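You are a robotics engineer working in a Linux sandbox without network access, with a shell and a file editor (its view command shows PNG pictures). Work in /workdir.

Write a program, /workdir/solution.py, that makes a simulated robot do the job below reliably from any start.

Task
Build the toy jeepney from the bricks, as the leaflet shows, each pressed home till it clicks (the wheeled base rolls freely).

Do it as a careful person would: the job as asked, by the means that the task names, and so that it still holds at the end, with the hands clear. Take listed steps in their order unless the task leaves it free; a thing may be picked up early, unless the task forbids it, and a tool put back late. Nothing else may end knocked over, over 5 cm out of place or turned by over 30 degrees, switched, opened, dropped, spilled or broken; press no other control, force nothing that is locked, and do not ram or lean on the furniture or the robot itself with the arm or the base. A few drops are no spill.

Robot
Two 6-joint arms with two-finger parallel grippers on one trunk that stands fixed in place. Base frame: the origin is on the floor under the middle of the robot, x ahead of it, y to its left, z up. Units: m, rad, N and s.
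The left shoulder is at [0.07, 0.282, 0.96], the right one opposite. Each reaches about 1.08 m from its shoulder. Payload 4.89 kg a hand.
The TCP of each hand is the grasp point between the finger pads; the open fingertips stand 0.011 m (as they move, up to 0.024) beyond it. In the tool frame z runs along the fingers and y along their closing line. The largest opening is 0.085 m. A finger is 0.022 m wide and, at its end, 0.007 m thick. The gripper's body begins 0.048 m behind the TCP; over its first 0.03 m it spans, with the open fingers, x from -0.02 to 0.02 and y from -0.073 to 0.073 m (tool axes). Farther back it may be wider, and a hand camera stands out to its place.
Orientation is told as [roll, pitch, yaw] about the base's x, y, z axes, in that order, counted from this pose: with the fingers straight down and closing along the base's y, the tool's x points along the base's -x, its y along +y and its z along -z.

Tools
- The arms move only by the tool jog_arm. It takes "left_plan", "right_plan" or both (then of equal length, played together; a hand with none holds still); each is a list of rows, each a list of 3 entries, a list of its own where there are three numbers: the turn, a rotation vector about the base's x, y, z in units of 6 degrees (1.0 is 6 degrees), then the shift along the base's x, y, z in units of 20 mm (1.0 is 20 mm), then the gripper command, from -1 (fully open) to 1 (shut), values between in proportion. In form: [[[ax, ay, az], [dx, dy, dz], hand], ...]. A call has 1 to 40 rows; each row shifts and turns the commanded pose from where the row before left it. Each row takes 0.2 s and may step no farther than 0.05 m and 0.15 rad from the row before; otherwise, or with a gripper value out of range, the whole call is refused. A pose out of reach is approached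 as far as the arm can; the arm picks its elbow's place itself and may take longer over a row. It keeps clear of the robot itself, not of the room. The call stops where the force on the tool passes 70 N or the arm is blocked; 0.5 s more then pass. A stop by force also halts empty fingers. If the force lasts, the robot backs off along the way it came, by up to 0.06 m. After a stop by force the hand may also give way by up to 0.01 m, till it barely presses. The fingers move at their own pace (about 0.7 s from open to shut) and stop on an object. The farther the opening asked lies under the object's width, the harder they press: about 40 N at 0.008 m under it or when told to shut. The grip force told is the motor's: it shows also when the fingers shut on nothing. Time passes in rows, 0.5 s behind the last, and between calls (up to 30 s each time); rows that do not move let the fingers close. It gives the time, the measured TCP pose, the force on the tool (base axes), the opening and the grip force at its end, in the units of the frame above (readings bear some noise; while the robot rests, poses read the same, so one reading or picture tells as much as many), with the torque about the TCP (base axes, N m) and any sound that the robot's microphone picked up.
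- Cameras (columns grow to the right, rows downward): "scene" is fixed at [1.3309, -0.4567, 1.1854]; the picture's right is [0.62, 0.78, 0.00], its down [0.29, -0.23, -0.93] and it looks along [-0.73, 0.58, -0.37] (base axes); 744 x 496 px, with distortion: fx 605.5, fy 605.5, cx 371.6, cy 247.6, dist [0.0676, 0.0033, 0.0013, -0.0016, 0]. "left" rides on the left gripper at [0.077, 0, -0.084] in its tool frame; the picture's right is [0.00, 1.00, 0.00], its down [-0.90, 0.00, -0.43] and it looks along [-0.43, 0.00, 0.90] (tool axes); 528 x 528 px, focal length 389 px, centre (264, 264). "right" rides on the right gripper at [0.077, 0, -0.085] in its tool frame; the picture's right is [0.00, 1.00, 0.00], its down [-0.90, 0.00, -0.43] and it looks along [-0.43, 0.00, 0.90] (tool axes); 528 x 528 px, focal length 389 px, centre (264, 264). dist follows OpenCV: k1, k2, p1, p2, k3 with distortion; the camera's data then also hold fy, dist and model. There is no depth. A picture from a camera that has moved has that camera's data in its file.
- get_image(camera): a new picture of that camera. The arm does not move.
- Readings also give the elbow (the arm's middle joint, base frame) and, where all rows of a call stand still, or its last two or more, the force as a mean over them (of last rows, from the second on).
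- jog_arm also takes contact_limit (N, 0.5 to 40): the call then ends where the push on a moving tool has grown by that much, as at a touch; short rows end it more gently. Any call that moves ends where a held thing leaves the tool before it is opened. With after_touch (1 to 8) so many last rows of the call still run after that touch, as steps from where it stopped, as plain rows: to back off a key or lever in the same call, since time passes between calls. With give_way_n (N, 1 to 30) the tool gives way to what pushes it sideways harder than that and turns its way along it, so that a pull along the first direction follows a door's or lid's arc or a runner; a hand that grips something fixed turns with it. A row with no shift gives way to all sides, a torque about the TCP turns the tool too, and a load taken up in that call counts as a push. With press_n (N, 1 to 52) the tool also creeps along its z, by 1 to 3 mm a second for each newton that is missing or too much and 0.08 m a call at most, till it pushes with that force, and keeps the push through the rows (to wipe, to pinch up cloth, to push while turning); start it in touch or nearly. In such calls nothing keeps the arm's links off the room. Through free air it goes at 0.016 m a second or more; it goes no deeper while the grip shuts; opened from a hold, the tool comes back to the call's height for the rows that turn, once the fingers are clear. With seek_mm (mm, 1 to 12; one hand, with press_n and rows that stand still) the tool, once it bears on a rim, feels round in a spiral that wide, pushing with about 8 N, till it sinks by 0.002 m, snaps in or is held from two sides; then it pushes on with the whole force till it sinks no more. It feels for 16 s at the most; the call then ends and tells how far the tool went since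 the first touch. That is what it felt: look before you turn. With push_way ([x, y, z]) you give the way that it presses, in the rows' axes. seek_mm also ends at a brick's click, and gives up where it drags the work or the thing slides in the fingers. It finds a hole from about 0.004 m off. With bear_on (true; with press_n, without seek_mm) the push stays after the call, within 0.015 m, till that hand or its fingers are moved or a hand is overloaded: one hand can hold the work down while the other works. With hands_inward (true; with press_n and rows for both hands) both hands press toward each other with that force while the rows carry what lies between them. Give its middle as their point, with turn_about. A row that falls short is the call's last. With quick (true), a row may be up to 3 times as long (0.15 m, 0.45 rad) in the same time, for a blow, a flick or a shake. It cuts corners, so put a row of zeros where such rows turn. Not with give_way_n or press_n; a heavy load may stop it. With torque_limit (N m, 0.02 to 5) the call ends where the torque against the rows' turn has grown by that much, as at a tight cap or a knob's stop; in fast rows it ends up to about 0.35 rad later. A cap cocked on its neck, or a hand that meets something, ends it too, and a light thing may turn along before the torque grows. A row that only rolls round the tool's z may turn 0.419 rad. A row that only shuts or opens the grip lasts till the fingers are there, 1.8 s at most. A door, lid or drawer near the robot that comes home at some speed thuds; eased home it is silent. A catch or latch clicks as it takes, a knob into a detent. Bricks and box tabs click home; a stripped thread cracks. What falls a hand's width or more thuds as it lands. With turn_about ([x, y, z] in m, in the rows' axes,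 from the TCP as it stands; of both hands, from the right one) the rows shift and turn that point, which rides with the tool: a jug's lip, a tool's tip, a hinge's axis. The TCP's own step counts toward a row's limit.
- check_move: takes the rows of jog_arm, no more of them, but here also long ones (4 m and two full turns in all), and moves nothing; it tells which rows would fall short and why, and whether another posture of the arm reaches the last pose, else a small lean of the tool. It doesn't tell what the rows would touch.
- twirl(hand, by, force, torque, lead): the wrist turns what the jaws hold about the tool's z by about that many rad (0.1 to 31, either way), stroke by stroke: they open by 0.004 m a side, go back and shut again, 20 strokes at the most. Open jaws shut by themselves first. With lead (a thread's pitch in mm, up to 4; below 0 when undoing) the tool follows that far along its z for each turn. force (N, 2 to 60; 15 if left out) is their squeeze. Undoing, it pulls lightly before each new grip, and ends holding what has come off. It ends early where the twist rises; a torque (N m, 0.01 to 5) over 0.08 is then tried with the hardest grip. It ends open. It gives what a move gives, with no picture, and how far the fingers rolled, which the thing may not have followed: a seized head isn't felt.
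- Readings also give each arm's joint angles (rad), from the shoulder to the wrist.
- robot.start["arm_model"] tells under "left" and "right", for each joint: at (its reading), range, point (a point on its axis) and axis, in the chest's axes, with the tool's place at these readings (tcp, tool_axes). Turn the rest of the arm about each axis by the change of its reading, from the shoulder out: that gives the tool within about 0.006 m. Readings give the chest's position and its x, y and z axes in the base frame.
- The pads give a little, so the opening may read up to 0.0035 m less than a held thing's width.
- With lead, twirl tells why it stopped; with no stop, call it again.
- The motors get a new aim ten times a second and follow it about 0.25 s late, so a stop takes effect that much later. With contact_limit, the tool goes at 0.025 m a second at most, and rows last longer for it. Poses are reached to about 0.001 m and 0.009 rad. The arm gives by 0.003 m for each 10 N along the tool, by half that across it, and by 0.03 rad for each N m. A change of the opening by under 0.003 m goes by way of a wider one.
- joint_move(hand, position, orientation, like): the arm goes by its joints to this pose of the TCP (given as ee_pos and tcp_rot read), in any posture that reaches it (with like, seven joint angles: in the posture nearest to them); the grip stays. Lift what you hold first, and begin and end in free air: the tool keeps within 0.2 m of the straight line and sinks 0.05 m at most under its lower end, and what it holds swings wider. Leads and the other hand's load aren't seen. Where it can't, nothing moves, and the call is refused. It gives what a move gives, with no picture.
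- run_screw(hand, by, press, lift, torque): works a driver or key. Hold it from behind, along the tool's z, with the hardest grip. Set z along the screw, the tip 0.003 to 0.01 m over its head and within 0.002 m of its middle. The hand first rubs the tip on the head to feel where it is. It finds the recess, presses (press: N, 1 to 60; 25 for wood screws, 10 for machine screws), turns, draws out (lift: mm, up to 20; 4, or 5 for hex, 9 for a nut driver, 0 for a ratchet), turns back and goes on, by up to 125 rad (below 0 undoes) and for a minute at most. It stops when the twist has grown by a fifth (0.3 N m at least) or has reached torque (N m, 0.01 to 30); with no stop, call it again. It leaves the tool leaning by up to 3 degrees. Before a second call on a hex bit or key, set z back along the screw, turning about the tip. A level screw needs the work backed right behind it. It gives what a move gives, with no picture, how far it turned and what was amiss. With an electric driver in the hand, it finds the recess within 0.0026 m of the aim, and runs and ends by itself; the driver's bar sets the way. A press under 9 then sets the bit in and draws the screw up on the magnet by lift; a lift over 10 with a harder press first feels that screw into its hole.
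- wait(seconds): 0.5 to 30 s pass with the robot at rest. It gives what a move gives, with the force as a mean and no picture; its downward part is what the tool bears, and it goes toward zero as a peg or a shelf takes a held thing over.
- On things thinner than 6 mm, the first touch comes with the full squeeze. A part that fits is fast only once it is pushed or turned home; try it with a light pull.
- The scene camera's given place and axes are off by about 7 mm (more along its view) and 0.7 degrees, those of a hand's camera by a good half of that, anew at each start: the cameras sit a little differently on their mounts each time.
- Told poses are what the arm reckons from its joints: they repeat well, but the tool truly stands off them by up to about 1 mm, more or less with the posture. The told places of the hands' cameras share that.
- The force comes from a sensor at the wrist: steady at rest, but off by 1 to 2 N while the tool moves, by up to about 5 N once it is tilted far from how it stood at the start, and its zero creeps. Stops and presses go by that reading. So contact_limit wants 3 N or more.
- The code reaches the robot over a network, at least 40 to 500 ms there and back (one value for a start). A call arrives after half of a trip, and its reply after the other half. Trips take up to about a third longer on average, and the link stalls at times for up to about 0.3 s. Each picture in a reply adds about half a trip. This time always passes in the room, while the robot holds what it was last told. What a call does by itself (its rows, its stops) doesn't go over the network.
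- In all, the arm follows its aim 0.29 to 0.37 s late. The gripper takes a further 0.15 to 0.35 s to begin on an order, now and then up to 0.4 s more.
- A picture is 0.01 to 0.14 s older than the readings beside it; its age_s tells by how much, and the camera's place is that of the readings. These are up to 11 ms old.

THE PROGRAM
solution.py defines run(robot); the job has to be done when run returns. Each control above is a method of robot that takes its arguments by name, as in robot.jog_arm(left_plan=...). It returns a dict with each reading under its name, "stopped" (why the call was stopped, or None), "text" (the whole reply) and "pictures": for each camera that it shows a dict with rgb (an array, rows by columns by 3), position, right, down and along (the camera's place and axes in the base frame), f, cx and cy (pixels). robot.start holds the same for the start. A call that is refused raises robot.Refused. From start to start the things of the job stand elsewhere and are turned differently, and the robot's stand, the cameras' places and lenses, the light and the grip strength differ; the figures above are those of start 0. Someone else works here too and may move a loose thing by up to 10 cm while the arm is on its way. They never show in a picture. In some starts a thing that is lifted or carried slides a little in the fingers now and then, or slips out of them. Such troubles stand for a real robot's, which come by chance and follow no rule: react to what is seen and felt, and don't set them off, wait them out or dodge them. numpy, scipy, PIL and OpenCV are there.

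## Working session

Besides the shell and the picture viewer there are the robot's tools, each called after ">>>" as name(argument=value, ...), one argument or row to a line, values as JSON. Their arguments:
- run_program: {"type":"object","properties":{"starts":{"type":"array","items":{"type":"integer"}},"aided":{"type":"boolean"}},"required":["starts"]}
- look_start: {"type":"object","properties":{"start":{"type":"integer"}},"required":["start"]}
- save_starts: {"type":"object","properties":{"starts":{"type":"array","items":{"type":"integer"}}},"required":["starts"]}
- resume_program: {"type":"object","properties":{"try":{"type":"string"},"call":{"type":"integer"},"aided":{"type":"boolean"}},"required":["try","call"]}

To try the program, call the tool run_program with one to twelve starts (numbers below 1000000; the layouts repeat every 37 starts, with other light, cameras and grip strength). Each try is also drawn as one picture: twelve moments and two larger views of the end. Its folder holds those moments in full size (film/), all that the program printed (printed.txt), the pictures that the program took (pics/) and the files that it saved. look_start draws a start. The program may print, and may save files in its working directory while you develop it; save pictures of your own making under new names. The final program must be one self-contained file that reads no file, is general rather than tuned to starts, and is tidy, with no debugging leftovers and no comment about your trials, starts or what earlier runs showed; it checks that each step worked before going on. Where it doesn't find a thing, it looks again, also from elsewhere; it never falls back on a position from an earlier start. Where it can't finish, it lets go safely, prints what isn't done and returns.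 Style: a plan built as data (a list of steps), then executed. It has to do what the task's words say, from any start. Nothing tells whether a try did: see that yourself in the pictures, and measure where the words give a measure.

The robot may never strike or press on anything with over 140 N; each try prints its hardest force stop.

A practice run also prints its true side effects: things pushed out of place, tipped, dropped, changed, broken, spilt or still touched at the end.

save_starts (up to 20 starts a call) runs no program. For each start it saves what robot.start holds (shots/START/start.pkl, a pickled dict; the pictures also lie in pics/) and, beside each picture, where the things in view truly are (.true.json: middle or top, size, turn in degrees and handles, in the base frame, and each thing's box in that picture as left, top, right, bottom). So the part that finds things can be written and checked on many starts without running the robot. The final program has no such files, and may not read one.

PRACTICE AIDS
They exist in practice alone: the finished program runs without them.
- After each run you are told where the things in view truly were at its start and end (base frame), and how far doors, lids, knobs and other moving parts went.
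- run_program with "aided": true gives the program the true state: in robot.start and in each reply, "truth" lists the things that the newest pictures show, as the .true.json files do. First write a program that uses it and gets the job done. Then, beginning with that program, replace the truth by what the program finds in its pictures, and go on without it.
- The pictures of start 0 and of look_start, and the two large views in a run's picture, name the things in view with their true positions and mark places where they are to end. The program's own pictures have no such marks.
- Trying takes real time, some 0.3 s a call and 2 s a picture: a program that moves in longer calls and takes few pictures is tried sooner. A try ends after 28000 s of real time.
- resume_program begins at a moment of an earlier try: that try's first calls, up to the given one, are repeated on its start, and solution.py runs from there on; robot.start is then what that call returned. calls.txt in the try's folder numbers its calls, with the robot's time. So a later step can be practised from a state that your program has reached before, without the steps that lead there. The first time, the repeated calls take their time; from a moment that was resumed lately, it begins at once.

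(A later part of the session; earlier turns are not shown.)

```bash
cd /workdir && cat src/65_grasp.py src/70_scout.py
```

```text
# ---------------------------------------------------------------- choosing hands and grips

CARRY_Z = MAT_Z + 0.052
GROUND_GAP = 0.0013
SPARE_OPENINGS = (0.016, 0.010, 0.005)
PITCHES = np.radians([0, 15, -15, 25, -25, 32, -32, 38, -38, 44, -44, 50, -50, 56, -56])
PAD = np.stack(np.meshgrid(np.linspace(-0.011, 0.011, 12), [0], np.linspace(-0.026, 0, 14)), -1).reshape(-1, 3)


@dataclass
class Move:
    """Takes a body from start to goal (None: its place on the car), with the tool at this pose on it."""
    hand: Hand
    body: Body
    start: np.ndarray
    tool: np.ndarray
    width: float
    opening: float
    cost: float
    goal: np.ndarray = None


def way_up(T):
    """The steepest direction in which open fingers can leave what stands between them."""
    return unit(Z_AXIS - T[:3, 1] * T[2, 1])


def tumble_rank(T):
    """0 for a part that stands upright, 1 for one on its side, 2 for one on its studs."""
    return round(tilt_of(T) / (np.pi / 2))


def closing_lines(shape, P):
    """The level directions in which the fingers can close on a shape at P, each with its width there."""
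    R, size = P[:3, :3], shape.size
    if shape is ROUND and tumble_rank(P) == 1:
        lines = [(unit(np.cross(R[:, 2], Z_AXIS)), size[0]), (R[:, 2], size[2] + STUD_H)]
    elif shape is ROUND:
        lines = [(R @ (np.cos(a), np.sin(a), 0), size[0]) for a in np.arange(12) * np.pi / 12]
    else:
        lines = zip(R.T, size + (0, 0, STUD_H))
    return [(axis, width) for axis, width in lines if abs(axis[2]) < 0.6 and width < 0.07]


class Planner:
    """Works out the next move that brings a part toward its place."""

    def __init__(self, room, hands, car):
        self.room, self.hands, self.car = room, hands, car

    def reaches(self, hand, T, stretch=MAX_STRETCH - 0.003, roll=MAX_ROLL - 0.04):
        _, needed_stretch, needed_roll, _ = hand.arm.solve(T)
        return (needed_stretch < stretch and abs(needed_roll) < roll
                and all(self.room.arm_fits(hand, shifted(T, height * way_up(T)), 0.002) for height in (0, 0.05)))

    def opening_for(self, hand, T, width, body):
        """The widest useful opening with which the fingers can come down to T round the body, or None."""
        if self.reaches(hand, T) and self.room.ground_gap(apply(T, finger_points(width))) > 0.6 * GROUND_GAP:
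            for spare in SPARE_OPENINGS:
                points = apply(T, finger_points(width + spare))
                if all(self.room.ground_gap(points + height * way_up(T)) > 0.0003
                       and self.room.body_gap(points + height * way_up(T), [body]) > 0.002
                       for height in (0, 0.012, 0.03)):
                    return width + spare
        return None

    def mounts(self, step, car_pose):
        """The hands and grips with which the step's part can be pressed on, as (hand, tool, width, cost)."""
        found = []
        for hand, (rank, grip) in itertools.product(self.hands, enumerate(step.grips)):
            for tool in grip.tools():
                T = car_pose @ step.slot @ tool
                if self.reaches(hand, T, 0.785, 2.8):
                    found.append((hand, tool, grip.width, rank + hand.arm.solve(T)[1]))
        return found

    def direct(self, body, P, mounts):
        """The best move that takes the body from P straight to the car, or None."""
        moves = []
        for turn, (hand, tool, width, cost) in itertools.product(range(body.shape.turns), mounts):
            start = P @ flat(0, 0, 0, 2 * np.pi * turn / body.shape.turns)
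            opening = tumble_rank(start) == 0 and self.opening_for(hand, start @ tool, width, body)
            if opening:
                moves.append(Move(hand, body, start, tool, width, opening,
                                  cost + self.strain(hand, start @ tool, opening - width)))
        return min(moves, key=lambda move: move.cost, default=None)

    def strain(self, hand, T, spare):
        _, stretch, roll, _ = hand.arm.solve(T)
        return 0.05 * abs(roll) + max(abs(roll) - 2.7, 0) + 12 * max(stretch - 0.76, 0) - 70 * spare

    def grip_at(self, shape, P, lie, axis, width, pitch, skimp):
        """The tool's pose for closing along axis on a shape at P, and how much of the pads then touches it.

        The fingers keep clear of the ground, also once the shape is turned as in lie.  With skimp
        they take it by the near end.
        """
        up, later_up = unit(Z_AXIS - axis * axis[2]), P[:3, :3] @ lie[2, :3]
        along = np.cross(axis, up)
        T = np.eye(4)
        T[:3, :3] = np.c_[-along, axis, -up] @ pose(rotvec=(0, pitch, 0))[:3, :3]
        corners, middle = apply(P, shape.corners), apply(P, shape.middle)
        middle = middle - skimp * np.sign(along @ T[:3, 2]) * min(0.3 * np.ptp(corners @ along), 0.02) * along
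        T[:3, 3] = middle + max(corners[:, 2].max() - 0.03 - middle[2], 0) * up - T[:3, 2] * (tip_length(width) - 0.008)
        for centring in (1, 1, 0):
            T = shifted(T, max(GROUND_GAP - self.room.ground_gap(apply(T, finger_points(width))), 0) * up)
            sunk = (corners @ later_up).min() - (apply(T, finger_points(width)) @ later_up).min()
            T = shifted(T, max(GROUND_GAP + sunk, 0) * later_up)
            pad = apply(T, PAD + tip_length(width) * Z_AXIS)
            touching = box_distance(pad, P @ pose(shape.middle), shape.size / 2) < 0
            if touching.sum() < 6:
                return None, 0
            T = shifted(T, centring * along * (along @ (middle - pad[touching].mean(axis=0))))
        return T, touching.sum()

    def loose_grips(self, body, P, rank):
        """The ways to take the body up at P and turn it to this tumble rank; each goal tells how it then lies."""
        for (axis, width), sign, quarters in itertools.product(closing_lines(body.shape, P), (1, -1), (0, 1, -1)):
            lie = levelled(turned(P, quarters * np.pi / 2 * sign * axis))
            if tumble_rank(lie) != rank or (quarters and rank == tumble_rank(P)):
                continue
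            for pitch, skimp in itertools.product(PITCHES[np.abs(PITCHES + quarters * np.pi / 2) < 1.03], (0, 1)):
                if skimp and (abs(pitch) < 0.6 or quarters or body.shape is ROUND):
                    continue
                T, contact = self.grip_at(body.shape, P, lie, sign * axis, width, pitch, skimp)
                for hand in self.hands if contact else ():
                    opening = self.opening_for(hand, T, width, body)
                    if opening:
                        cost = pitch ** 2 + (pitch + quarters * np.pi / 2) ** 2 + 10 / contact + 0.2 * skimp
                        yield Move(hand, body, P, inverse(P) @ T, width, opening,
                                   cost + self.strain(hand, T, opening - width), lie)

    def free_spots(self, body, shun):
        """Places on the mat with room for the body, the handiest first."""
        radius = np.linalg.norm(body.shape.size[:2]) / 2
        grid = apply(self.room.mat, np.stack(np.meshgrid(np.arange(-0.28, 0.29, 0.02), np.arange(-0.14, 0.15, 0.02),
                                                         [MAT_SIZE[2] + 0.005]), -1).reshape(-1, 3))
        gaps = np.min([box_distance(grid, *box) for box in [self.room.leaflet_box] + [
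            box for other in self.room.bodies if other is not body for box in other.boxes]], axis=0) - radius
        reach = np.min([np.linalg.norm(grid - hand.arm.origin, axis=1) for hand in self.hands], axis=0)
        cost = (np.linalg.norm(grid - body.middle, axis=1) + 3 * np.maximum(reach - 0.8, 0)
                - 8 * np.minimum(gaps, 0.03) - 4 * np.minimum(self.room.mat_margin(grid) - radius, 0.04))
        usable = (gaps > -0.3 * radius) & (self.room.mat_margin(grid) > 0.6 * radius + 0.015)
        for point in shun:
            usable &= np.linalg.norm(grid - point, axis=1) > radius + 0.07
        chosen = []
        for spot in grid[usable][np.argsort(cost[usable])]:
            if all(np.linalg.norm(spot - other) > 0.035 for other in chosen):
                chosen.append(spot)
        return np.reshape(chosen, (-1, 3))

    def set_downs(self, move, spot):
        """The poses in which the move can leave its body standing free at the spot, the least turned first."""
        body = move.body
        for yaw in sorted(np.arange(-8, 8) * np.pi / 8, key=abs):
            P = turned(move.goal, yaw * Z_AXIS)
            P = shifted(P, np.r_[(spot - apply(P, body.shape.middle))[:2], MAT_Z - apply(P, body.shape.corners)[:, 2].min()])
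            if self.reaches(move.hand, P @ move.tool, 0.80, 2.9):
                points = apply(P, body.shape.points[::5])
                if (self.room.mat_margin(points).min() > 0.012 and self.room.body_gap(points, [body]) > 0.012
                        and self.opening_for(move.hand, P @ move.tool, move.width + 0.004, body)):
                    yield P

    def relay(self, body, rank, suits, shun=()):
        """The best move that sets the body down on the mat, with this tumble rank, at a pose that suits; or None."""
        moves = sorted(self.loose_grips(body, body.pose, rank), key=lambda move: move.cost)[:8]
        tries = 0
        for spots in np.split(self.free_spots(body, shun), [2, 6, 15]):
            for move, spot in itertools.product(moves, spots):
                for goal in self.set_downs(move, spot):
                    if suits(goal):
                        move.goal = goal
                        return move
                    tries += 1
                    if tries > 400:
                        return None
        return None

    def clearing(self, body, near, possible):
        """A move that takes away a loose body near the point, so that something becomes possible; or None."""
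        others = sorted((other for other in self.room.bodies if other not in (body, self.car)),
                        key=lambda other: np.linalg.norm(other.middle - near))
        for count, other in enumerate(others[:6]):
            with self.room.supposing(others[:count + 1]):
                if not possible():
                    continue

            def helps(P):
                with self.room.supposing(others[:count + 1], [Body(other.shape, P)]):
                    return possible()

            return self.relay(other, tumble_rank(other.pose), helps, [near, self.car.middle])
        return None

    def site_suits(self, P, steps):
        """Whether a car at P stands level, and the hands can press on the parts of all these steps."""
        margins = self.room.mat_margin(apply(P, BASE.corners))
        return ((margins.min() > 0.006 or margins.max() < -0.006) and tilt_of(P) < 0.03
                and all(self.mounts(step, P) for step in steps))

    def for_car(self, steps):
        """A move toward having the car where these steps can be built on it, or None."""
        def move():
            return self.relay(self.car, 0, lambda P: self.site_suits(P, steps))

        return move() or self.clearing(self.car, self.car.middle, move)

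    def for_later(self):
        """A move that takes a part out of the way before the growing car shuts it in, or None."""
        for body in self.room.bodies:
            def within_reach(P):
                with self.room.supposing(self.room.bodies, [Body(FINISHED, self.car.pose)]):
                    return next(self.loose_grips(body, P, tumble_rank(P)), None)

            if 0 < np.linalg.norm(body.middle - self.car.middle) < 0.2 and not within_reach(body.pose):
                return self.relay(body, tumble_rank(body.pose), within_reach)
        return None

    def for_part(self, body, step):
        """A move toward having the body in the step's place, or None."""
        def free_mounts():
            return [(hand, tool, width, cost) for hand, tool, width, cost in self.mounts(step, self.car.pose)
                    if self.room.body_gap(apply(self.car.pose @ step.slot @ tool, finger_points(width + 0.008)),
                                          [self.car, body]) > 0.003]

        def goes_on(P):
            """Whether the body can go on from P: to the car, or at least to standing more upright."""
            return (next(self.loose_grips(body, P, tumble_rank(P) - 1), None) if tumble_rank(P)
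                    else self.direct(body, P, mounts))

        mounts, rank = free_mounts(), tumble_rank(body.pose)
        if not mounts:
            return self.clearing(body, apply(self.car.pose, step.slot[:3, 3]), free_mounts)
        return (self.direct(body, body.pose, mounts) or rank and self.relay(body, rank - 1, goes_on)
                or self.relay(body, rank, goes_on)
                or self.clearing(body, body.middle, lambda: next(self.loose_grips(body, body.pose, rank), None)))


# ---------------------------------------------------------------- looking round

OVERVIEW = {"left": (((0.45, 0.25, 1.10), 0.0), ((0.65, 0.10, 1.10), 0.87)),
            "right": (((0.50, -0.05, 1.10), 0.52), ((0.78, -0.12, 1.08), 0.35))}
PARKED = {"left": hand_down((0.40, 0.45, 1.12)), "right": hand_down((0.40, -0.45, 1.12))}
# Places to look at, in the mat's axes, and from how far.
SWEEPS = (([(x, 0) for x in (-0.3, -0.1, 0.1, 0.3)], 0.38),
          (list(itertools.product((-0.4, -0.2, 0, 0.2, 0.4), (-0.14, 0.1))), 0.27))


class Scout:
    """Moves the hands through free air, takes pictures and keeps the room up to date."""

    def __init__(self, robot):
        self.hands = [Hand(robot, side) for side in PARKED]
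        self.room = self.car = None

    def hands_near(self, point):
        return sorted(self.hands, key=lambda hand: np.linalg.norm(point[:2] - hand.arm.origin[:2]))

    def park(self, hand):
        if separation(hand.aim, PARKED[hand.side])[0] > 0.02:
            self.travel(hand, PARKED[hand.side])

    def travel(self, hand, goal, opening=None):
        """Takes the tool to the goal round everything known, with the other hand out of the way."""
        if goal is not PARKED[hand.side]:
            for other in self.hands:
                if other is not hand:
                    self.park(other)
        points = np.vstack([finger_points(hand.width), finger_points(opening or hand.width), hand.load])
        poses = self.room.route(hand, hand.aim, goal, points, 0.025 if hand.held else 0.04)
        if poses is None:
            raise Trouble("there is no free way for the arm")
        stopped = hand.follow(poses + [goal], opening)
        if stopped or separation(hand.pose, goal)[0] > 0.006:
            raise Trouble(f"the arm did not arrive ({stopped})")

    def look(self, hand, target, distance, count, earlier=()):
        """Pictures of the target from steep directions that differ from each other and from earlier views."""
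        options, views = list(self.room.viewpoints(hand, target, distance)) if count > 0 else [], []

        def merit(option):
            T, sight = option
            novelty = min([np.linalg.norm(sight - unit(target - view.camera[:3, 3])) for view in [*earlier, *views]]
                          + [0.6])
            return 2 * novelty - sight[2] - 0.1 * abs(hand.arm.solve(T)[2] - hand.arm.solve(hand.aim)[2])

        while options and len(views) < count:
            options.sort(key=merit)
            T = options.pop()[0]
            if self.room.route(hand, hand.aim, T, finger_points(MAX_OPENING)) is not None:
                self.travel(hand, T, MAX_OPENING)
                views.append(hand.picture())
        return views

    def views_of(self, target, distance, count, earlier=()):
        """Pictures of the target by the nearer hand; failing that by the other one, or from farther off."""
        views = []
        for farther, hand in itertools.product((0, 0.06, 0.13), self.hands_near(target)):
            views += self.look(hand, target, distance + farther, count - len(views), [*earlier, *views])
        return views

    def sweep(self, places, distance, earlier=()):
        """Two pictures of each of these places, given in the mat's axes."""
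        targets = [apply(self.room.mat, (x, y, 0.01)) for x, y in places]
        return [view for target in sorted(targets, key=lambda target: -target[1])
                for view in self.views_of(target, distance, 2, earlier)]

    def search(self, views, shapes):
        corners = apply(self.room.mat, corners_of((-0.5, -0.32, 0.006), (0.5, 0.3, 0.04)))
        return detect(views, shapes, self.room, corners.min(axis=0), corners.max(axis=0))

    def seek(self, shape, near=None, also=()):
        """Finds one more body of this shape: round the point where it was, or else anywhere on the table."""
        log("seek", shape.name, near) #D
        wanted, views = [shape, *also], []

        def best_of(found):
            log("  found", [(b.shape.name, round(b.score, 2), against_truth(b, views[-1])) for b in found]) #D
            return max((body for body in found if body.shape is shape), key=lambda body: body.score, default=None)

        for distance in (0.3, 0.24) if near is not None else ():
            target = np.r_[near[:2], MAT_Z + 0.02]
            views += self.views_of(target, distance, 3, views)
            on_car = self.car in self.room.bodies and np.linalg.norm(target - self.car.middle) < 0.13
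            height = 0.02 + (self.car.shape.size[2] if on_car else 0)
            found = best_of(detect(views, [shape], self.room, target - (0.15, 0.15, 0.023), target + (0.15, 0.15, height)))
            if found:
                return found
        for places, distance in SWEEPS:
            views += self.sweep(places, distance, views)
            found = best_of(self.search(views, wanted))
            if found:
                return found
        raise Trouble(f"the {shape.name} is nowhere to be seen")

    def inspect(self, body):
        """Looks at the body from close by; returns what stands there now, or None."""
        room, colour = self.room, body.shape.colour
        shapes = [shape for shape in SHAPES if shape.colour == colour] or [body.shape]
        views, best = [], body
        for count in (2, 1):
            views += self.views_of(body.middle, 0.17 + 0.2 * (body.shape.size[2] - 0.02), count, views)
            with room.supposing([body]):
                images = {view: evidence(view, colour, room, room.bodies) for view in views}
                options = [Body(best.shape, best.pose), identify([body.middle], shapes, images, room, room.bodies)]
                best = max(options, key=lambda option: refine(option, images, room, room.bodies))
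            log("inspect", views[-1].number, best.shape.name, [round(float(o.score), 2) for o in options], against_truth(best, views[-1])) #D
            if not 0.9 < best.score < SURE_SCORE + 0.1:
                break
        room.bodies.remove(body)
        if best.score < FAIR_SCORE:
            return None
        room.bodies.append(best)
        return best

    def find_car(self):
        """Makes sure of where the car stands."""
        shape, near = self.car.shape, self.car.middle
        for _ in range(3):
            self.car = self.car if self.car in self.room.bodies else self.seek(shape, near)
            self.room.bodies = [body for body in self.room.bodies if body is self.car or body.shape is not shape]
            car = self.inspect(self.car)
            if car:
                self.car = car
                return
        raise Trouble("the car cannot be made out")

    def find_room(self):
        """Finds the mat and the leaflet from high above."""
        views = []
        for hand in self.hands:
            hand.line(hand_down((*hand.aim[:2, 3], 1.11)))
        for hand in reversed(self.hands):
            for other in self.hands:
                if other is not hand:
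                    other.line(PARKED[other.side])
            for position, yaw in OVERVIEW[hand.side]:
                hand.line(hand_down(position, yaw))
                views.append(hand.picture())
        mat = find_mat(views)[1]
        self.room = Room(mat, find_leaflet(views, mat)[1])
        for hand in self.hands:
            hand.mat_colour = colour_of_mat([view for view in views if view.hand is hand], mat)
        return views

    def calibrate(self, base):
        """Sets the mounts of both cameras right on the base; returns the pictures taken for it."""
        views = [view for hand in reversed(self.hands) for view in self.look(hand, base.middle, 0.19, 4)]
        on_mat = self.room.mat_margin(apply(base.pose, BASE.corners)).min() > 0.005
        if on_mat:
            base.pose = flat(*base.pose[:2, 3], MAT_Z, yaw_of(base.pose))
        return views, Belief(base.pose, LEVEL if on_mat else STIFF)

    def survey(self):
        """Finds the base, sets the cameras right on it, and then finds the other parts."""
        views = self.find_room()
        views += self.sweep(*SWEEPS[0])
        room = self.room
        base = max(self.search(views, [BASE]), key=lambda body: body.score, default=None) or self.seek(BASE)
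        room.bodies = [base]
        close, belief = self.calibrate(base)
        fit({base: belief}, close + views, COARSE + 2 * FINE, (), self.hands)
        log("calibrated", [round(edge_support(base, [v], []).mean(), 2).item() for v in close]) #D
        for hand in self.hands:
            hand.doubt = 0.002
        self.search(views, [step.shape for step in PLAN])
        fit({body: Belief(body.pose, LEVEL if np.abs(body.pose[2, :3]).max() > 0.9999 else STIFF)
             for body in room.bodies if body.score > SURE_SCORE or body is base},
            close + views, FINE, room.bodies, self.hands)
        self.car = base
```

```bash
cd /workdir && cat dev_hooks.py dev.py t21.py truthlib.py; ls runs
```

```text
import pickle,time,traceback
np.set_printoptions(suppress=True,precision=1,linewidth=200)
SHOTS=[]; TAG=['']; LOG=open('log.txt','w'); NOW=[0]
def _picture(self):
    r=self.listen(self.robot.get_image(camera=self.side)); p=dict(r['pictures'][self.side]); v=View(self,p)
    p['rgb']=cv2.imencode('.png',p['rgb'])[1]; v.number=len(SHOTS)
    SHOTS.append(dict(tag=TAG[0],side=self.side,pic=p,tool=self.pose,width=self.width,truth=r.get('truth'),mount=self.mount,mat_colour=self.mat_colour,told_mount=self.told_mount,
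        held=self.held and self.held.shape.name,hold=self.hold,done=len(BUILDER[0].done),
        bodies=[(b.shape.name,b.pose) for b in BUILDER[0].room.bodies] if BUILDER[0].room else []))
    v.truth=r.get('truth')
    return v
Hand.picture=_picture
BUILDER=[None]; _init=Builder.__init__
def _binit(self,robot): BUILDER[0]=self; _init(self,robot)
Builder.__init__=_binit
def mm(T): return np.r_[T[:3,3]*1000,np.degrees(rotvec_of(T))].round(1)
def log(*a): print('%5.0f'%NOW[0],*a,file=LOG,flush=True)
def heard(h,options):
    NOW[0]=h.reading['t']
    L=[l[:150] for l in h.reading['text'].split('\n') if l and not l.startswith(('left_','right_','chest','t:','left joints','right joints'))]
    L=[l.replace('the force on the tool changed by as much as was asked; the commanded pose now lies on the row\'s line, as far along as the tool got'[:60],'touch')[:60] if 'changed by as much' in l else l for l in L]
    L=[l[:l.index('touch')+5] if 'touch' in l and l.startswith('stopped in') else l for l in L]
    if L: log('    >',' | '.join(L)[:130],'w %.1f'%(h.width*1000))
def against_truth(b,view):
    T=[t for t in view.truth or [] if 'size' in t and t['name'].split()[0]==('dark' if b.shape.name in('jeepney','wheeled base') else b.shape.name.split()[0])]
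    if not T: return ''
    mid=lambda t:apply(b.pose,[0,0,t['size'][2]/2])
    t=min(T,key=lambda t:np.linalg.norm(mid(t)-t['centre']))
    return 'err %s tilt %d'%(((mid(t)-t['centre'])*1000).round(1),t['tilt'])
def save_room(B):
    pickle.dump(dict(mat=B.room.mat,leaflet=B.room.leaflet,bodies=[(b.shape.name,b.pose,b.score) for b in B.room.bodies],start={k:v for k,v in B.hands[0].robot.start.items() if k!='pictures'}),open('room.pkl','wb'))
    log('survey',len(B.room.bodies),'bodies; min score %.2f'%min(b.score for b in B.room.bodies),[mm(h.mount) for h in B.hands])
_run=run
def run(robot):
    try: _run(robot)
    except Exception: log(traceback.format_exc()); print(traceback.format_exc()[-300:])
    finally:
        pickle.dump(SHOTS,open('data.pkl','wb')); print('done',len(BUILDER[0].done),'cpu %.0f'%time.process_time())
import glob,pickle,time,sys,os
for f in sorted(glob.glob('/workdir/src/*.py')):
    exec(compile(open(f).read(),f,'exec'))
from truthlib import things
np.set_printoptions(suppress=True,precision=3,linewidth=170)
class FakeHand:
    def __init__(s,side):
        s.side=side; s.mount=np.eye(4); s.doubt=0.005; s.mat_colour=None; s.told_mount=CAMERA_ON_TOOL
def load(path):
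    H={s:FakeHand(s) for s in ('left','right')}; V=[]
    for d in pickle.load(open(path,'rb')):
        h=H[d['side']]; h.pose=d['tool']; h.width=d['width']
        p=dict(d['pic']); p['rgb']=cv2.imdecode(p['rgb'],1)
        v=View(h,p); v.rgb=p['rgb']; v.tag=d['tag']; v.truth=d.get('truth'); v.info=d; V.append(v)
    return H,V
def sheet(ims,out,cols):
    h=max(i.shape[0] for i in ims); w=max(i.shape[1] for i in ims); rows=(len(ims)+cols-1)//cols
    S=np.zeros((rows*h,cols*w,3),np.uint8)
    for k,i in enumerate(ims):
        r,c=divmod(k,cols); S[r*h:r*h+i.shape[0],c*w:c*w+i.shape[1]]=i
    cv2.imwrite(out,S)
SH={'dark grey wheeled base':BASE,'red two-by-four brick':RED_LONG,'blue two-by-four brick':BLUE_LONG,'green two-by-two brick':GREEN_SQUARE,'yellow round brick':ROUND,'green two-by-two sloped brick':SLOPE,'white one-by-four window frame':WINDOW,'yellow two-by-six building plate':PLATE,'orange two-by-two brick':ORANGE_SQUARE,'red one-by-two brick':RED_SHORT}
def truths(V):
    T={}
    for v in V:
        for t in v.truth or []:
            if t['name'] in SH: T[t['name'],tuple(np.round(t['centre'],3))]=t
    return list(T.values())
def tbody(t): return Body(SH[t['name']],flat(*t['centre'][:2],t['foot_top_z'][0],np.radians(t['yaw'])))
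def crop(v,bodies,half=None,size=400,hiders=(),fine=True,col=(255,0,255),centre=None):
    b=bodies[0]; c=v.project(b.middle if centre is None else centre)
    half=half or int(0.62*np.linalg.norm(b.shape.size)*v.focal/np.linalg.norm(b.middle-v.camera[:3,3]))+8
    k=size/(2*half); M=np.array([[k,0,size/2-k*c[0]],[0,k,size/2-k*c[1]]])
    im=cv2.warpAffine(v.rgb[...,::-1].astype(np.float32),M,(size,size),flags=cv2.INTER_CUBIC)
    im=np.clip(255*(np.clip(im,0,None)/max(np.percentile(im,99.5),1))**0.7,0,255).astype(np.uint8)
    for b in bodies:
        s=Sighting(b,v,hiders,fine); s.place()
        for p in s.pixels@M[:,:2].T+M[:,2]: cv2.circle(im,(int(p[0]*8),int(p[1]*8)),8,col,-1,cv2.LINE_AA,3)
    return im
RUNS={s:f'runs/010_start{s}/data.pkl' for s in (6,19,20,11,28,34,32,0)}; RUNS[27]='runs/009_start27/data.pkl'
def matcol(H,V):
    mat=find_mat([v for v in V if v.tag=='over'])[1]
    P=apply(mat,np.stack(np.meshgrid(np.linspace(-.29,.29,40),np.linspace(-.14,.14,20),[.009]),-1).reshape(-1,3))
    for v in V:
        c,ok=v.lookup(v.log,v.project(P)); v.matc=np.median(c[ok],axis=0) if ok.sum()>10 else None
    for h in H.values(): h.mat_colour=np.median([v.matc for v in V if v.hand is h and v.matc is not None],axis=0)
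    return mat
SN={s.name:s for s in SH.values()}
def loadcal(s):
    H,V=load(RUNS[s]); m,B,mat=pickle.load(open('cal.pkl','rb'))[s]
    for k in H: H[k].mount=m[k]
    matcol(H,V)
    return H,V,[Body(SN[n],p) for n,p in B],mat
def target_of(v,B):
    if not v.tag.startswith('close'): return [b for b in B if b.shape is BASE and v.tag=='calib']
    p=np.array(v.tag.split()[-2:],float)
    return [b for b in B if np.linalg.norm(b.middle[:2]-p)<0.01]
PAL=dict(red=(0,0,255),orange=(0,140,255),yellow=(0,255,255),green=(0,200,0),blue=(255,60,0),white=(255,255,255),dark=(200,0,200))
def labels(v):
    im=(v.rgb[...,::-1]*0.35).astype(np.float32)
    for k in ('dark','white','red','orange','yellow','green','blue'):
        w=np.clip(v.colour(k),0,1)[...,None]; im=im*(1-w)+w*np.array(PAL[k])
    im[(v.colour('dark')>0)&(v.colour('white')>0)]=(255,170,255)
    im[v.free==0]*=.3
    return im.astype(np.uint8)
INV=[RED_LONG]*2+[RED_SHORT,BLUE_LONG,GREEN_SQUARE,SLOPE,ORANGE_SQUARE]+[PLATE]*2+[ROUND]*2+[BASE]+[WINDOW]*3
def compare(found,T,verbose=False):
    left=list(found); out=[]
    for t in T:
        c=[b for b in left if b.shape is SH[t['name']]]
        mid=lambda b:apply(b.pose,[0,0,t['size'][2]/2])
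        b=min(c,key=lambda b:np.linalg.norm(mid(b)-t['centre'])) if c else None
        if b is None or np.linalg.norm(mid(b)-t['centre'])>0.02: print('   MISSING',t['name'],t['centre'],t['tilt']); continue
        left.remove(b); e=(mid(b)-t['centre'])*1000; k=b.shape.turns
        dy=0 if b.shape is ROUND else np.degrees(wrap(k*(yaw_of(b.pose)-np.radians(t['yaw'])))/k); dt=np.degrees(tilt_of(b.pose))-t['tilt']
        bad=np.linalg.norm(e)>2 or abs(dy)>3 or abs(dt)>3
        if bad or verbose or b.score<1.3: print('   ','BAD' if bad else '',b.shape.name,t['centre'],'e',e.round(1),'dyaw %.1f tilt %.0f/%d score %.2f'%(dy,np.degrees(tilt_of(b.pose)),t['tilt'],b.score))
    for b in left: print('   FALSE',b.shape.name,b.middle,'%.2f'%b.score)
def load2(path,only=None):
    V=[]; H={}
    D=pickle.load(open(path if path.endswith('pkl') else path+'/data.pkl','rb'))
    last={d['side']:d for d in D}
    for k,d in last.items():
        h=H[k]=FakeHand(k); h.mount=d['mount']; h.mat_colour=d['mat_colour']; h.told_mount=d['told_mount']; h.doubt=.002
    for i,d in enumerate(D):
        if only is not None and i not in only: V.append(None); continue
        h=H[d['side']]; h.width=d['width']; p=dict(d['pic']); p['rgb']=cv2.imdecode(p['rgb'],1)
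        v=View(h,p); v.rgb=p['rgb']; v.tag=d['tag']; v.truth=d.get('truth'); v.info=d; V.append(v)
    return H,V
def mm(T): return np.r_[T[:3,3]*1000,np.degrees(rotvec_of(T))].round(2)
def whole(v,bodies,hiders=(),size=800,cols=((255,0,255),(0,255,0),(255,255,0))):
    k=size/528; im=cv2.resize(v.rgb[...,::-1],(size,size),interpolation=cv2.INTER_CUBIC).astype(np.float32)
    im=np.clip(255*(np.clip(im,0,None)/max(np.percentile(im,99.5),1))**0.7,0,255).astype(np.uint8)
    im[cv2.resize(v.free,(size,size))==0,0]=140
    for i,b in enumerate(bodies):
        s=Sighting(b,v,list(hiders)+list(bodies),True); s.place()
        for p in (s.pixels+.5)*k-.5: cv2.circle(im,(int(p[0]*8),int(p[1]*8)),7,cols[i%3],-1,cv2.LINE_AA,3)
    return im
SN['jeepney']=None
def scene(v):
    d=v.info; B=[Body(SN[n] or car_shape(PLAN[:d['done']]),p) for n,p in d['bodies']]
    if d['held']: B.append(Body(SN[d['held']] or car_shape(PLAN[:d['done']]),v.tool@d['hold']))
    return B
def zoom(v,centre,half,size=520,bodies=(),gamma=.7):
    c=v.project(np.array(centre)); k=size/(2*half); M=np.array([[k,0,size/2-k*c[0]],[0,k,size/2-k*c[1]]])
    im=cv2.warpAffine(v.rgb[...,::-1].astype(np.float32),M,(size,size),flags=cv2.INTER_CUBIC)
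    im=np.clip(255*(np.clip(im,0,None)/max(np.percentile(im,99.5),1))**gamma,0,255).astype(np.uint8)
    for b in bodies:
        s=Sighting(b,v,bodies,True); s.place()
        for p in s.pixels@M[:,:2].T+M[:,2]: cv2.circle(im,(int(p[0]*8),int(p[1]*8)),7,(255,0,255),-1,cv2.LINE_AA,3)
    return im
exec(open('dev.py').read())
H,V=load2('runs/014_start0',only=[58,59,60])
ims=[]
for k in (58,59,60):
    v=V[k]; B=scene(v); r=[b for b in B if b.shape is ROUND][-1]; ims.append(zoom(v,r.middle,90,bodies=[]))
    print([(t['name'][:12],t['centre'],t['yaw'],t['tilt'],t['foot_top_z']) for t in v.truth if 'size' in t and ('round' in t['name'] or 'base' in t['name'] or 'green' in t['name'])])
sheet(ims,'viz/a.png',3)
import json,pickle,numpy as np
def things(s):
    s%=37
    T={}
    for c in ['scene','left','right']:
        for t in json.load(open(f'/workdir/shots/{s}/pics/000_{c}.true.json'))['things']:
            if 'size' in t: T[(t['name'],tuple(t['centre']))]=t
    return list(T.values())
003_start0
004_start0
005_start0
006_start0
007_start0
008_start2
008_start27
009_start27
010_start0
010_start11
010_start19
010_start20
010_start28
010_start32
010_start34
010_start6
011_start0
012_start0
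013_start0
013_start2
013_start4
013_start5
014_start0
014_start2
014_start4
```

```bash
cd /workdir && grep -n "STEP 3" -A140 runs/014_start0/log.txt | cut -c1-190 | head -150
```

```text
77:  260 STEP 3 green two-by-two brick
78-  267 inspect 46 green two-by-two brick [1.73, 1.73] err [ 0.6  0.  -0.7] tilt 0
79-  267 move green two-by-two brick left direct tool tilt 0
80-  270    track 47 brick 0.80 [-0.  -0.  -0.1 -0.   0.  -0.1] 
81-  276   width 31.6 of 31.5 39.7
82-  277    track 48 brick 0.77 [-0.4  0.1 -0.2  0.1 -0.1  0.2] 
83-  281    track 49 brick 0.77 [ 0.   0.   0.  -0.  -0.1 -0.1] 
84-  281    track 49 jeepney 0.74 [ 0.1  0.3  0.2 -0.   0.1 -0.1] 
85-  285    track 50 brick 0.75 [ 0.3 -0.   0.4  0.  -0.  -0. ] 
86-  285    track 50 jeepney 0.75 [ 0.1  0.1 -0.  -0.   0.  -0. ] 
87-  288     > stopped in row 7 (left hand): touch w 31.6
88-  288    track 51 brick 0.77 [ 0.2  0.   0.2  0.  -0.1 -0. ] 
89-  288    track 51 jeepney 0.78 [ 0.1 -0.4 -0.1 -0.  -0.  -0.2] 
90-  288   offset [ 0.  -0.   3.1  0.1 -0.   0. ] side 0.0 high 3.2
91-  291   press 9 [-2.3  1.1  7.4] 0
92-  292     > heard: click w 31.6
93-  292   press 18 [-3.2  1.6 13.9] 1
94-  294   eased [-3.8  1.8 16.5] 1
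95-  297    track 52 jeepney 0.77 [-0.7 -0.1  0.   0.  -0.  -0. ] 
96-  297    track 52 brick 0.76 [-0.2 -0.3  0.2 -0.2  0.5 -0.1] 
97-  297   offset [-0.  -0.2  0.3 -0.4  0.6 -0.1] side 0.2 high 0.5
98-  297 STEP 4 yellow round brick
99-  303 inspect 54 yellow round brick [1.54, 1.54] err [ 0.3  0.1 -0.6] tilt 0
100-  303 move yellow round brick left direct tool tilt 0
101-  306    track 55 brick 0.60 [ 0.2 -0.3 -0.  -0.  -0.  -0. ] err [ 0.6  0.3 -0.6] tilt 0
102-  312   width 15.7 of 15.5 39.8
103-  313    track 56 brick 0.72 [-0.2 -0.2 -0.5 -0.1 -0.1  0. ] 
104-  316    track 57 brick 0.69 [-0.1  0.  -0.3  0.6 -0.  -0. ] err [-0.2  0.5  0.1] tilt 1
105-  316    track 57 jeepney 0.74 [ 0.1  0.  -0.3  0.   0.   0. ] 
106-  320    track 58 brick 0.67 [-0.   0.2  0.   0.1 -0.  -0. ] err [ 0.1 -0.  -0.4] tilt 0
107-  320    track 58 jeepney 0.73 [-0.2 -0.3  0.  -0.   0.  -0. ] 
108-  324     > stopped in row 6 (left hand): touch w 15.7
109-  324    track 59 brick 0.70 [ 0.   0.1  0.1  0.1 -0.  -0. ] 
110-  324    track 59 jeepney 0.73 [-0.   0.3 -0.  -0.1  0.  -0. ] 
111-  324   offset [ 0.1 -0.3  4.6  0.3 -0.  -0.2] side 0.3 high 4.6
112-  326   press 9 [-1.9  0.6  8.5] 0
113-  328   press 18 [-3.8  1.8 15.9] 0
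114-  330   press 24 [-4.2  2.4 22.3] 0
115-  331   eased [-3.7  1.3 24.1] 0
116-  335    track 60 jeepney 0.72 [ 1.7  1.  -0.1  0.1  0.  -1.8] 
117-  335    track 60 brick 0.71 [1.  0.3 2.8 0.3 1.6 0. ] 
118-  335   offset [-0.2 -0.1  1.9  0.2  1.7  1.6] side 0.2 high 1.9
119-  344     > stopped in row 9 (left hand): touch w 0.0
120-  346   press 9 [-2.2  1.1  8.2] 0
121-  348   press 18 [-0.8  0.6  4.2] 0
122-  349     > heard: thud w 0.0
123-  349   press 27 [0.  0.3 1.1] 0
124-  351   press 36 [-5.8  2.4 18.9] 0
125-  353   press 45 [-13.2   5.2  43.7] 0
126-  354   eased [-13.4   5.   44.5] 0
127-  357    track 61 jeepney 0.05 [ 0.1  0.  -0.  -0.   0.  -0.1] err [-150.7  373.8  708.7] tilt 180
128-  357 TROUBLE the yellow round brick did not go home
129-  368 inspect 63 jeepney [0.04, 0.04] err [-150.4  373.8  708.8] tilt 180
130-  368 seek jeepney [0.6 0.1 0.8]
131-  386   found []
132-  401   found []
133-  439   found []
134-  534   found []
135-  534 Traceback (most recent call last):
136-  File "solution.py", line 1878, in add
137-    self.mount(move, step)
138-    ~~~~~~~~~~^^^^^^^^^^^^
139-  File "solution.py", line 1808, in mount
140-    raise Trouble(f"the {step.shape.name} did not go home")
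141-<run_path>.Trouble: the yellow round brick did not go home
142-
143-During handling of the above exception, another exception occurred:
144-
145-Traceback (most recent call last):
146-  File "solution.py", line 1933, in run
147-    try: _run(robot)
148-         ~~~~^^^^^^^
149-  File "solution.py", line 1896, in run
150-    builder.add(step)
151-    ~~~~~~~~~~~^^^^^^
152-  File "solution.py", line 1886, in add
153-    self.back_off(move)
154-    ~~~~~~~~~~~~~^^^^^^
155-  File "solution.py", line 1851, in back_off
156-    self.find_car()
157-    ~~~~~~~~~~~~~^^
158-  File "solution.py", line 1592, in find_car
159-    self.car = self.car if self.car in self.room.bodies else self.seek(shape, near)
160-                                                             ~~~~~~~~~^^^^^^^^^^^^^
161-  File "solution.py", line 1566, in seek
162-    raise Trouble(f"the {shape.name} is nowhere to be seen")
163-<run_path>.Trouble: the jeepney is nowhere to be seen
164-
```

```bash
cd /workdir && grep -n "STEP 10" -A95 runs/014_start4/log.txt | cut -c1-190; ls runs/014_start4; head -30 runs/014_start4/calls.txt
```

```text
263:  897 STEP 10 yellow two-by-six plate
264-  905 inspect 159 yellow two-by-six plate [1.7, 1.7] err [ 0.4 -0.1  1.3] tilt 0
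265-  905 move yellow two-by-six plate right [467.7 124.6 729.   -0.    0.  170.6] tool tilt 15
266-  918    track 160 plate 0.81 [ 0.9  0.6 -0.1  0.  -0.  -0.1] 
267-  924   width 31.6 of 31.5 19.9
268-  926    track 161 plate 0.79 [-0.4  0.2 -1.5 -0.1  0.4  0.3] 
269-  929    track 162 plate 0.83 [-0.1 -0.  -0.1 -0.   0.1  0. ] 
270-  934     > stopped in row 13 (right hand): touch w 31.6
271-  934   set down [-0.9  0.1  0.2 -0.1  0.1 -0.2]
272-  944 inspect 164 yellow two-by-six plate [1.78, 1.78] err [-0.4 -0.9  0.9] tilt 0
273-  944 move yellow two-by-six plate left direct tool tilt 0
274-  952    track 165 plate 0.80 [-0.1 -1.2 -0.1  0.  -0.   0.1] 
275-  958   width 0.0 of 25.2 10.6
276-  958 TROUBLE the fingers did not close on the yellow two-by-six plate
277-  969 inspect 167 jeepney [1.7, 0.87] err [ 0.8 -0.4  0.5] tilt 0
278-  990 inspect 169 yellow two-by-six plate [1.77, 1.77] err [-0.3 -0.6  0.8] tilt 0
279-  990 move yellow two-by-six plate left direct tool tilt 0
280-  999    track 170 plate 0.78 [-0.1 -0.8 -0.1 -0.  -0.   0. ] 
281- 1005   width 25.2 of 25.2 19.5
282- 1007    track 171 plate 0.79 [-0.4  0.2  0.5  0.2  0.3  0. ] 
283- 1011    track 172 plate 0.78 [ 0.1  0.   0.2  0.1 -0.1  0. ] 
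284- 1011    track 172 jeepney 0.77 [-0.4  0.2  0.   0.1  0.1  0. ] 
285- 1015    track 173 plate 0.79 [-0.  -0.  -0.   0.1  0.  -0. ] 
286- 1015    track 173 jeepney 0.80 [ 0.1 -0.4  0.1 -0.  -0.  -0. ] 
287- 1019     > stopped in row 8 (left hand): touch w 25.2
288- 1019    track 174 plate 0.79 [-0. -0. -0.  0. -0. -0.] 
289- 1019    track 174 jeepney 0.79 [-0.7  0.2 -0.  -0.   0.   0. ] 
290- 1019   offset [-0.1 -0.   3.   0.   0.2  0. ] side 0.2 high 3.1
291- 1022   press 12 [-1.1 -0.2 10.2] 0
292- 1023   eased [-1.4 -0.8 11.8] 0
293- 1027    track 175 jeepney 0.80 [-0.3 -0.  -0.   0.  -0.1  0. ] 
294- 1027    track 175 plate 0.82 [ 0.5 -0.5  0.  -0.5 -0.6 -0.1] 
295- 1027   offset [ 0.   0.1  2.5 -0.6 -0.1 -0. ] side 0.1 high 2.8
296- 1033     > stopped in row 9 (left hand): touch w 0.0
297- 1035   press 9 [-0.9 -1.   8. ] 0
298- 1037   press 18 [-0.9 -1.4 14.9] 0
299- 1039     > heard: click w 0.0
300- 1039   press 27 [-0.6  0.3 25. ] 1
301- 1040   eased [-0.5  0.1 27.6] 1
302- 1043    track 176 jeepney 0.82 [-1.2  0.1 -0.1  0.  -0.   0. ] 
303- 1043    track 176 plate 0.82 [-1.2  0.2 -0.4  0.2 -0.1 -0. ] 
304- 1043   offset [ 0.   0.1 -0.2  0.2 -0.1 -0. ] side 0.1 high -0.1
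305- 1043 STEP 11 yellow two-by-six plate
306- 1051 inspect 178 yellow two-by-six plate [1.74, 1.74] err [0.4 0.1 1.1] tilt 0
307- 1051 move yellow two-by-six plate left direct tool tilt 0
308- 1056    track 179 plate 0.81 [-0.2 -0.1 -0.1 -0.  -0.  -0. ] 
309- 1062     > stopped in row 1 (left hand): the held thing left the tool; the commanded pose is now the measured one w 0.0
310- 1062   width 0.0 of 25.2 10.8
311- 1062 TROUBLE the fingers did not close on the yellow two-by-six plate
312- 1072 inspect 181 jeepney [1.69, 0.92] err [ 0.3 -0.   0.5] tilt 0
313- 1088 inspect 183 yellow two-by-six plate [1.35, 1.74] err [ 0.2 -0.2  1.1] tilt 0
314- 1088 move yellow two-by-six plate left direct tool tilt 0
315- 1092    track 184 plate 0.80 [-0.2  0.2 -0.  -0.  -0.  -0. ] 
316- 1097   width 0.9 of 25.2 3.1
317- 1097 TROUBLE the fingers did not close on the yellow two-by-six plate
318- 1109 inspect 186 jeepney [1.69, 0.92] err [0.2 0.  0.7] tilt 0
319- 1125 inspect 188 yellow two-by-six plate [0.98, 1.75] err [0.3 0.3 0.9] tilt 0
320- 1125 move yellow two-by-six plate left direct tool tilt 0
321- 1128    track 189 plate 0.81 [-0.1  0.3 -0.1 -0.  -0.  -0. ] 
322- 1135   width 25.2 of 25.2 20.1
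323- 1136    track 190 plate 0.78 [-1.   0.2  0.2 -0.1  0.2 -0. ] 
324- 1141    track 191 plate 0.78 [ 0.2 -0.   0.2 -0.  -0.2 -0. ] 
325- 1141    track 191 jeepney 0.80 [-0.3  0.5 -0.3 -0.   0.  -0.1] 
326- 1145    track 192 plate 0.77 [ 0.  0.  0.  0. -0.  0.] 
327- 1145    track 192 jeepney 0.81 [-0.1 -0.1 -0.1  0.1 -0.1  0. ] 
328- 1149     > stopped in row 7 (left hand): touch w 25.2
329- 1149    track 193 plate 0.77 [ 0.1  0.   0.1  0.  -0.1  0. ] 
330- 1149    track 193 jeepney 0.80 [-0.6  0.3  0.2  0.  -0.1  0.1] 
331- 1149   offset [ 0.1 -0.1  3.5 -0.2 -0.1  0. ] side 0.1 high 3.6
332- 1152   press 12 [-0.8  1.  10.1] 0
333- 1154   eased [-1.3  1.4 11. ] 0
334- 1157    track 194 jeepney 0.80 [-1.   0.  -0.1 -0.   0.1 -0. ] 
335- 1157    track 194 plate 0.83 [ 0.6  0.  -0.2  1.6 -0.1  0.1] 
336- 1157   offset [ 0.  -0.1  2.7  1.4 -0.   0.1] side 0.1 high 3.1
337- 1164     > stopped in row 9 (left hand): touch w 0.0
338- 1165   press 9 [-1.1 -0.4  7.8] 0
339- 1167   press 18 [-0.9 -0.2 14.4] 0
340- 1169     > heard: click w 0.0
341- 1169   press 27 [-1.1 -1.1 25.2] 1
342- 1170   eased [-1.  -0.9 27.2] 1
343- 1174    track 195 jeepney 0.79 [-0.8  0.1 -0.   0.  -0.1  0.1] 
344- 1174    track 195 plate 0.82 [-1.   0.  -0.2  0.3  0.   0.1] 
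345- 1174   offset [-0.1  0.  -0.1  0.3  0.1  0. ] side 0.1 high 0.0
346- 1174 STEP 12 orange two-by-two brick
347- 1182 inspect 197 orange two-by-two brick [1.71, 1.71] err [ 0.7 -0.1 -0.2] tilt 0
348- 1182 move orange two-by-two brick left direct tool tilt 0
349- 1185    track 198 brick 0.78 [-0.2 -0.4 -0.1  0.   0.  -0.1] 
350- 1191   width 31.6 of 31.5 19.5
351- 1193    track 199 brick 0.80 [-0.5  0.2 -0.2 -0.   0.3 -0. ] 
352- 1197    track 200 brick 0.73 [ 0.3 -0.   0.3  0.  -0.2  0. ] 
353- 1197    track 200 jeepney 0.78 [ 0.  -0.1 -0.2  0.  -0.  -0.1] 
354- 1201    track 201 brick 0.73 [ 0.  -0.   0.1 -0.   0.1 -0. ] 
355- 1201    track 201 jeepney 0.78 [-0.5  0.1  0.  -0.1  0.1  0.1] 
356- 1206     > stopped in row 7 (left hand): touch w 31.6
357- 1206    track 202 brick 0.71 [-0.  -0.   0.  -0.   0.2 -0. ] 
358- 1206    track 202 jeepney 0.78 [ 0.2 -0.2  0.1 -0.  -0.  -0. ] 
calls.txt
data.pkl
film
film.png
log.txt
pics
printed.txt
room.pkl
solution.py
1 1.2 s jog_arm
2 2.4 s jog_arm
3 5.0 s jog_arm
4 7.5 s jog_arm
5 7.7 s get_image
6 10.4 s jog_arm
7 10.7 s get_image
8 14.4 s jog_arm
9 16.6 s jog_arm
10 16.9 s get_image
11 19.6 s jog_arm
12 19.8 s get_image
13 26.4 s jog_arm
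14 26.6 s get_image
15 30.8 s jog_arm
16 31.0 s get_image
17 33.2 s jog_arm
18 33.4 s get_image
19 37.5 s jog_arm
20 37.7 s get_image
21 39.9 s jog_arm
22 40.1 s get_image
23 44.1 s jog_arm
24 44.3 s get_image
25 46.5 s jog_arm
26 46.7 s get_image
27 49.9 s jog_arm
28 50.1 s get_image
29 55.6 s jog_arm
30 60.2 s jog_arm
```

```bash
cd /workdir && for d in runs/01[1-4]*; do echo $d $(stat -c %y $d/solution.py | cut -c12-19) $(stat -c %y $d/log.txt | cut -c12-19) $(stat -c %y $d/film.png | cut -c12-19) $(tail -1 $d/calls.txt); done; stat -c %y /tmp/sol_014.py src/80_build.py; cat runs/014_start4/printed.txt | tail -30; du -sh runs; df -h . | tail -1
```

```text
runs/011_start0 09:16:35 00:00:00 99 135.5 s jog_arm
runs/012_start0 09:26:29 00:00:00 136 225.3 s jog_arm
runs/013_start0 09:44:06 09:49:17 00:00:00 90 194.9 s jog_arm
runs/013_start2 09:44:06 09:48:12 00:00:00 56 169.1 s jog_arm
runs/013_start4 09:44:06 09:49:43 00:00:00 87 197.1 s get_image
runs/013_start5 09:44:05 09:49:18 00:00:00 103 196.1 s jog_arm
runs/014_start0 10:43:52 10:57:06 00:00:00 271 534.0 s get_image
runs/014_start2 10:43:52 11:11:34 00:00:00 538 1137.8 s jog_arm
runs/014_start4 10:43:51 11:13:35 00:00:00 647 1258.1 s jog_arm
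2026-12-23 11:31:33.843949423 +0000
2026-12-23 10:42:56.008332458 +0000
done 14 cpu 168
997M	runs
/dev/vda        252G  2.6G   79G   4% /stat: cannot statx 'runs/011_start0/log.txt': No such file or directory
stat: cannot statx 'runs/012_start0/log.txt': No such file or directory
```

```bash
cd /workdir && python3 t21.py; grep -h "offset" runs/01[34]*/log.txt | wc -l
```

```text
[('dark grey wh', [0.625, 0.079, 0.747], 71.0, 0, [0.729, 0.765]), ('green two-by', [0.641, 0.124, 0.773], -109.0, 0, [0.761, 0.784]), ('yellow round', [0.667, 0.124, 0.781], -126.0, 0, [0.769, 0.792]), ('yellow round', [1.042, 0.145, 0.732], 131.0, 0, [0.72, 0.743]), ('green two-by', [0.322, 0.073, 0.732], 105.0, 0, [0.72, 0.743])]
[('dark grey wh', [0.625, 0.079, 0.747], 71.0, 0, [0.729, 0.765]), ('green two-by', [0.641, 0.124, 0.773], -109.0, 0, [0.761, 0.784]), ('yellow round', [0.667, 0.123, 0.777], -126.0, 1, [0.765, 0.789]), ('yellow round', [1.042, 0.145, 0.732], 131.0, 0, [0.72, 0.743]), ('green two-by', [0.322, 0.073, 0.732], 105.0, 0, [0.72, 0.743])]
[('dark grey wh', [0.624, 0.08, 0.747], 69.0, 0, [0.729, 0.765]), ('green two-by', [0.642, 0.125, 0.773], -111.0, 0, [0.761, 0.784]), ('yellow round', [0.667, 0.124, 0.773], -127.0, 4, [0.761, 0.786]), ('yellow round', [1.042, 0.145, 0.732], 131.0, 0, [0.72, 0.743]), ('green two-by', [0.322, 0.073, 0.732], 105.0, 0, [0.72, 0.743])]
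80
```

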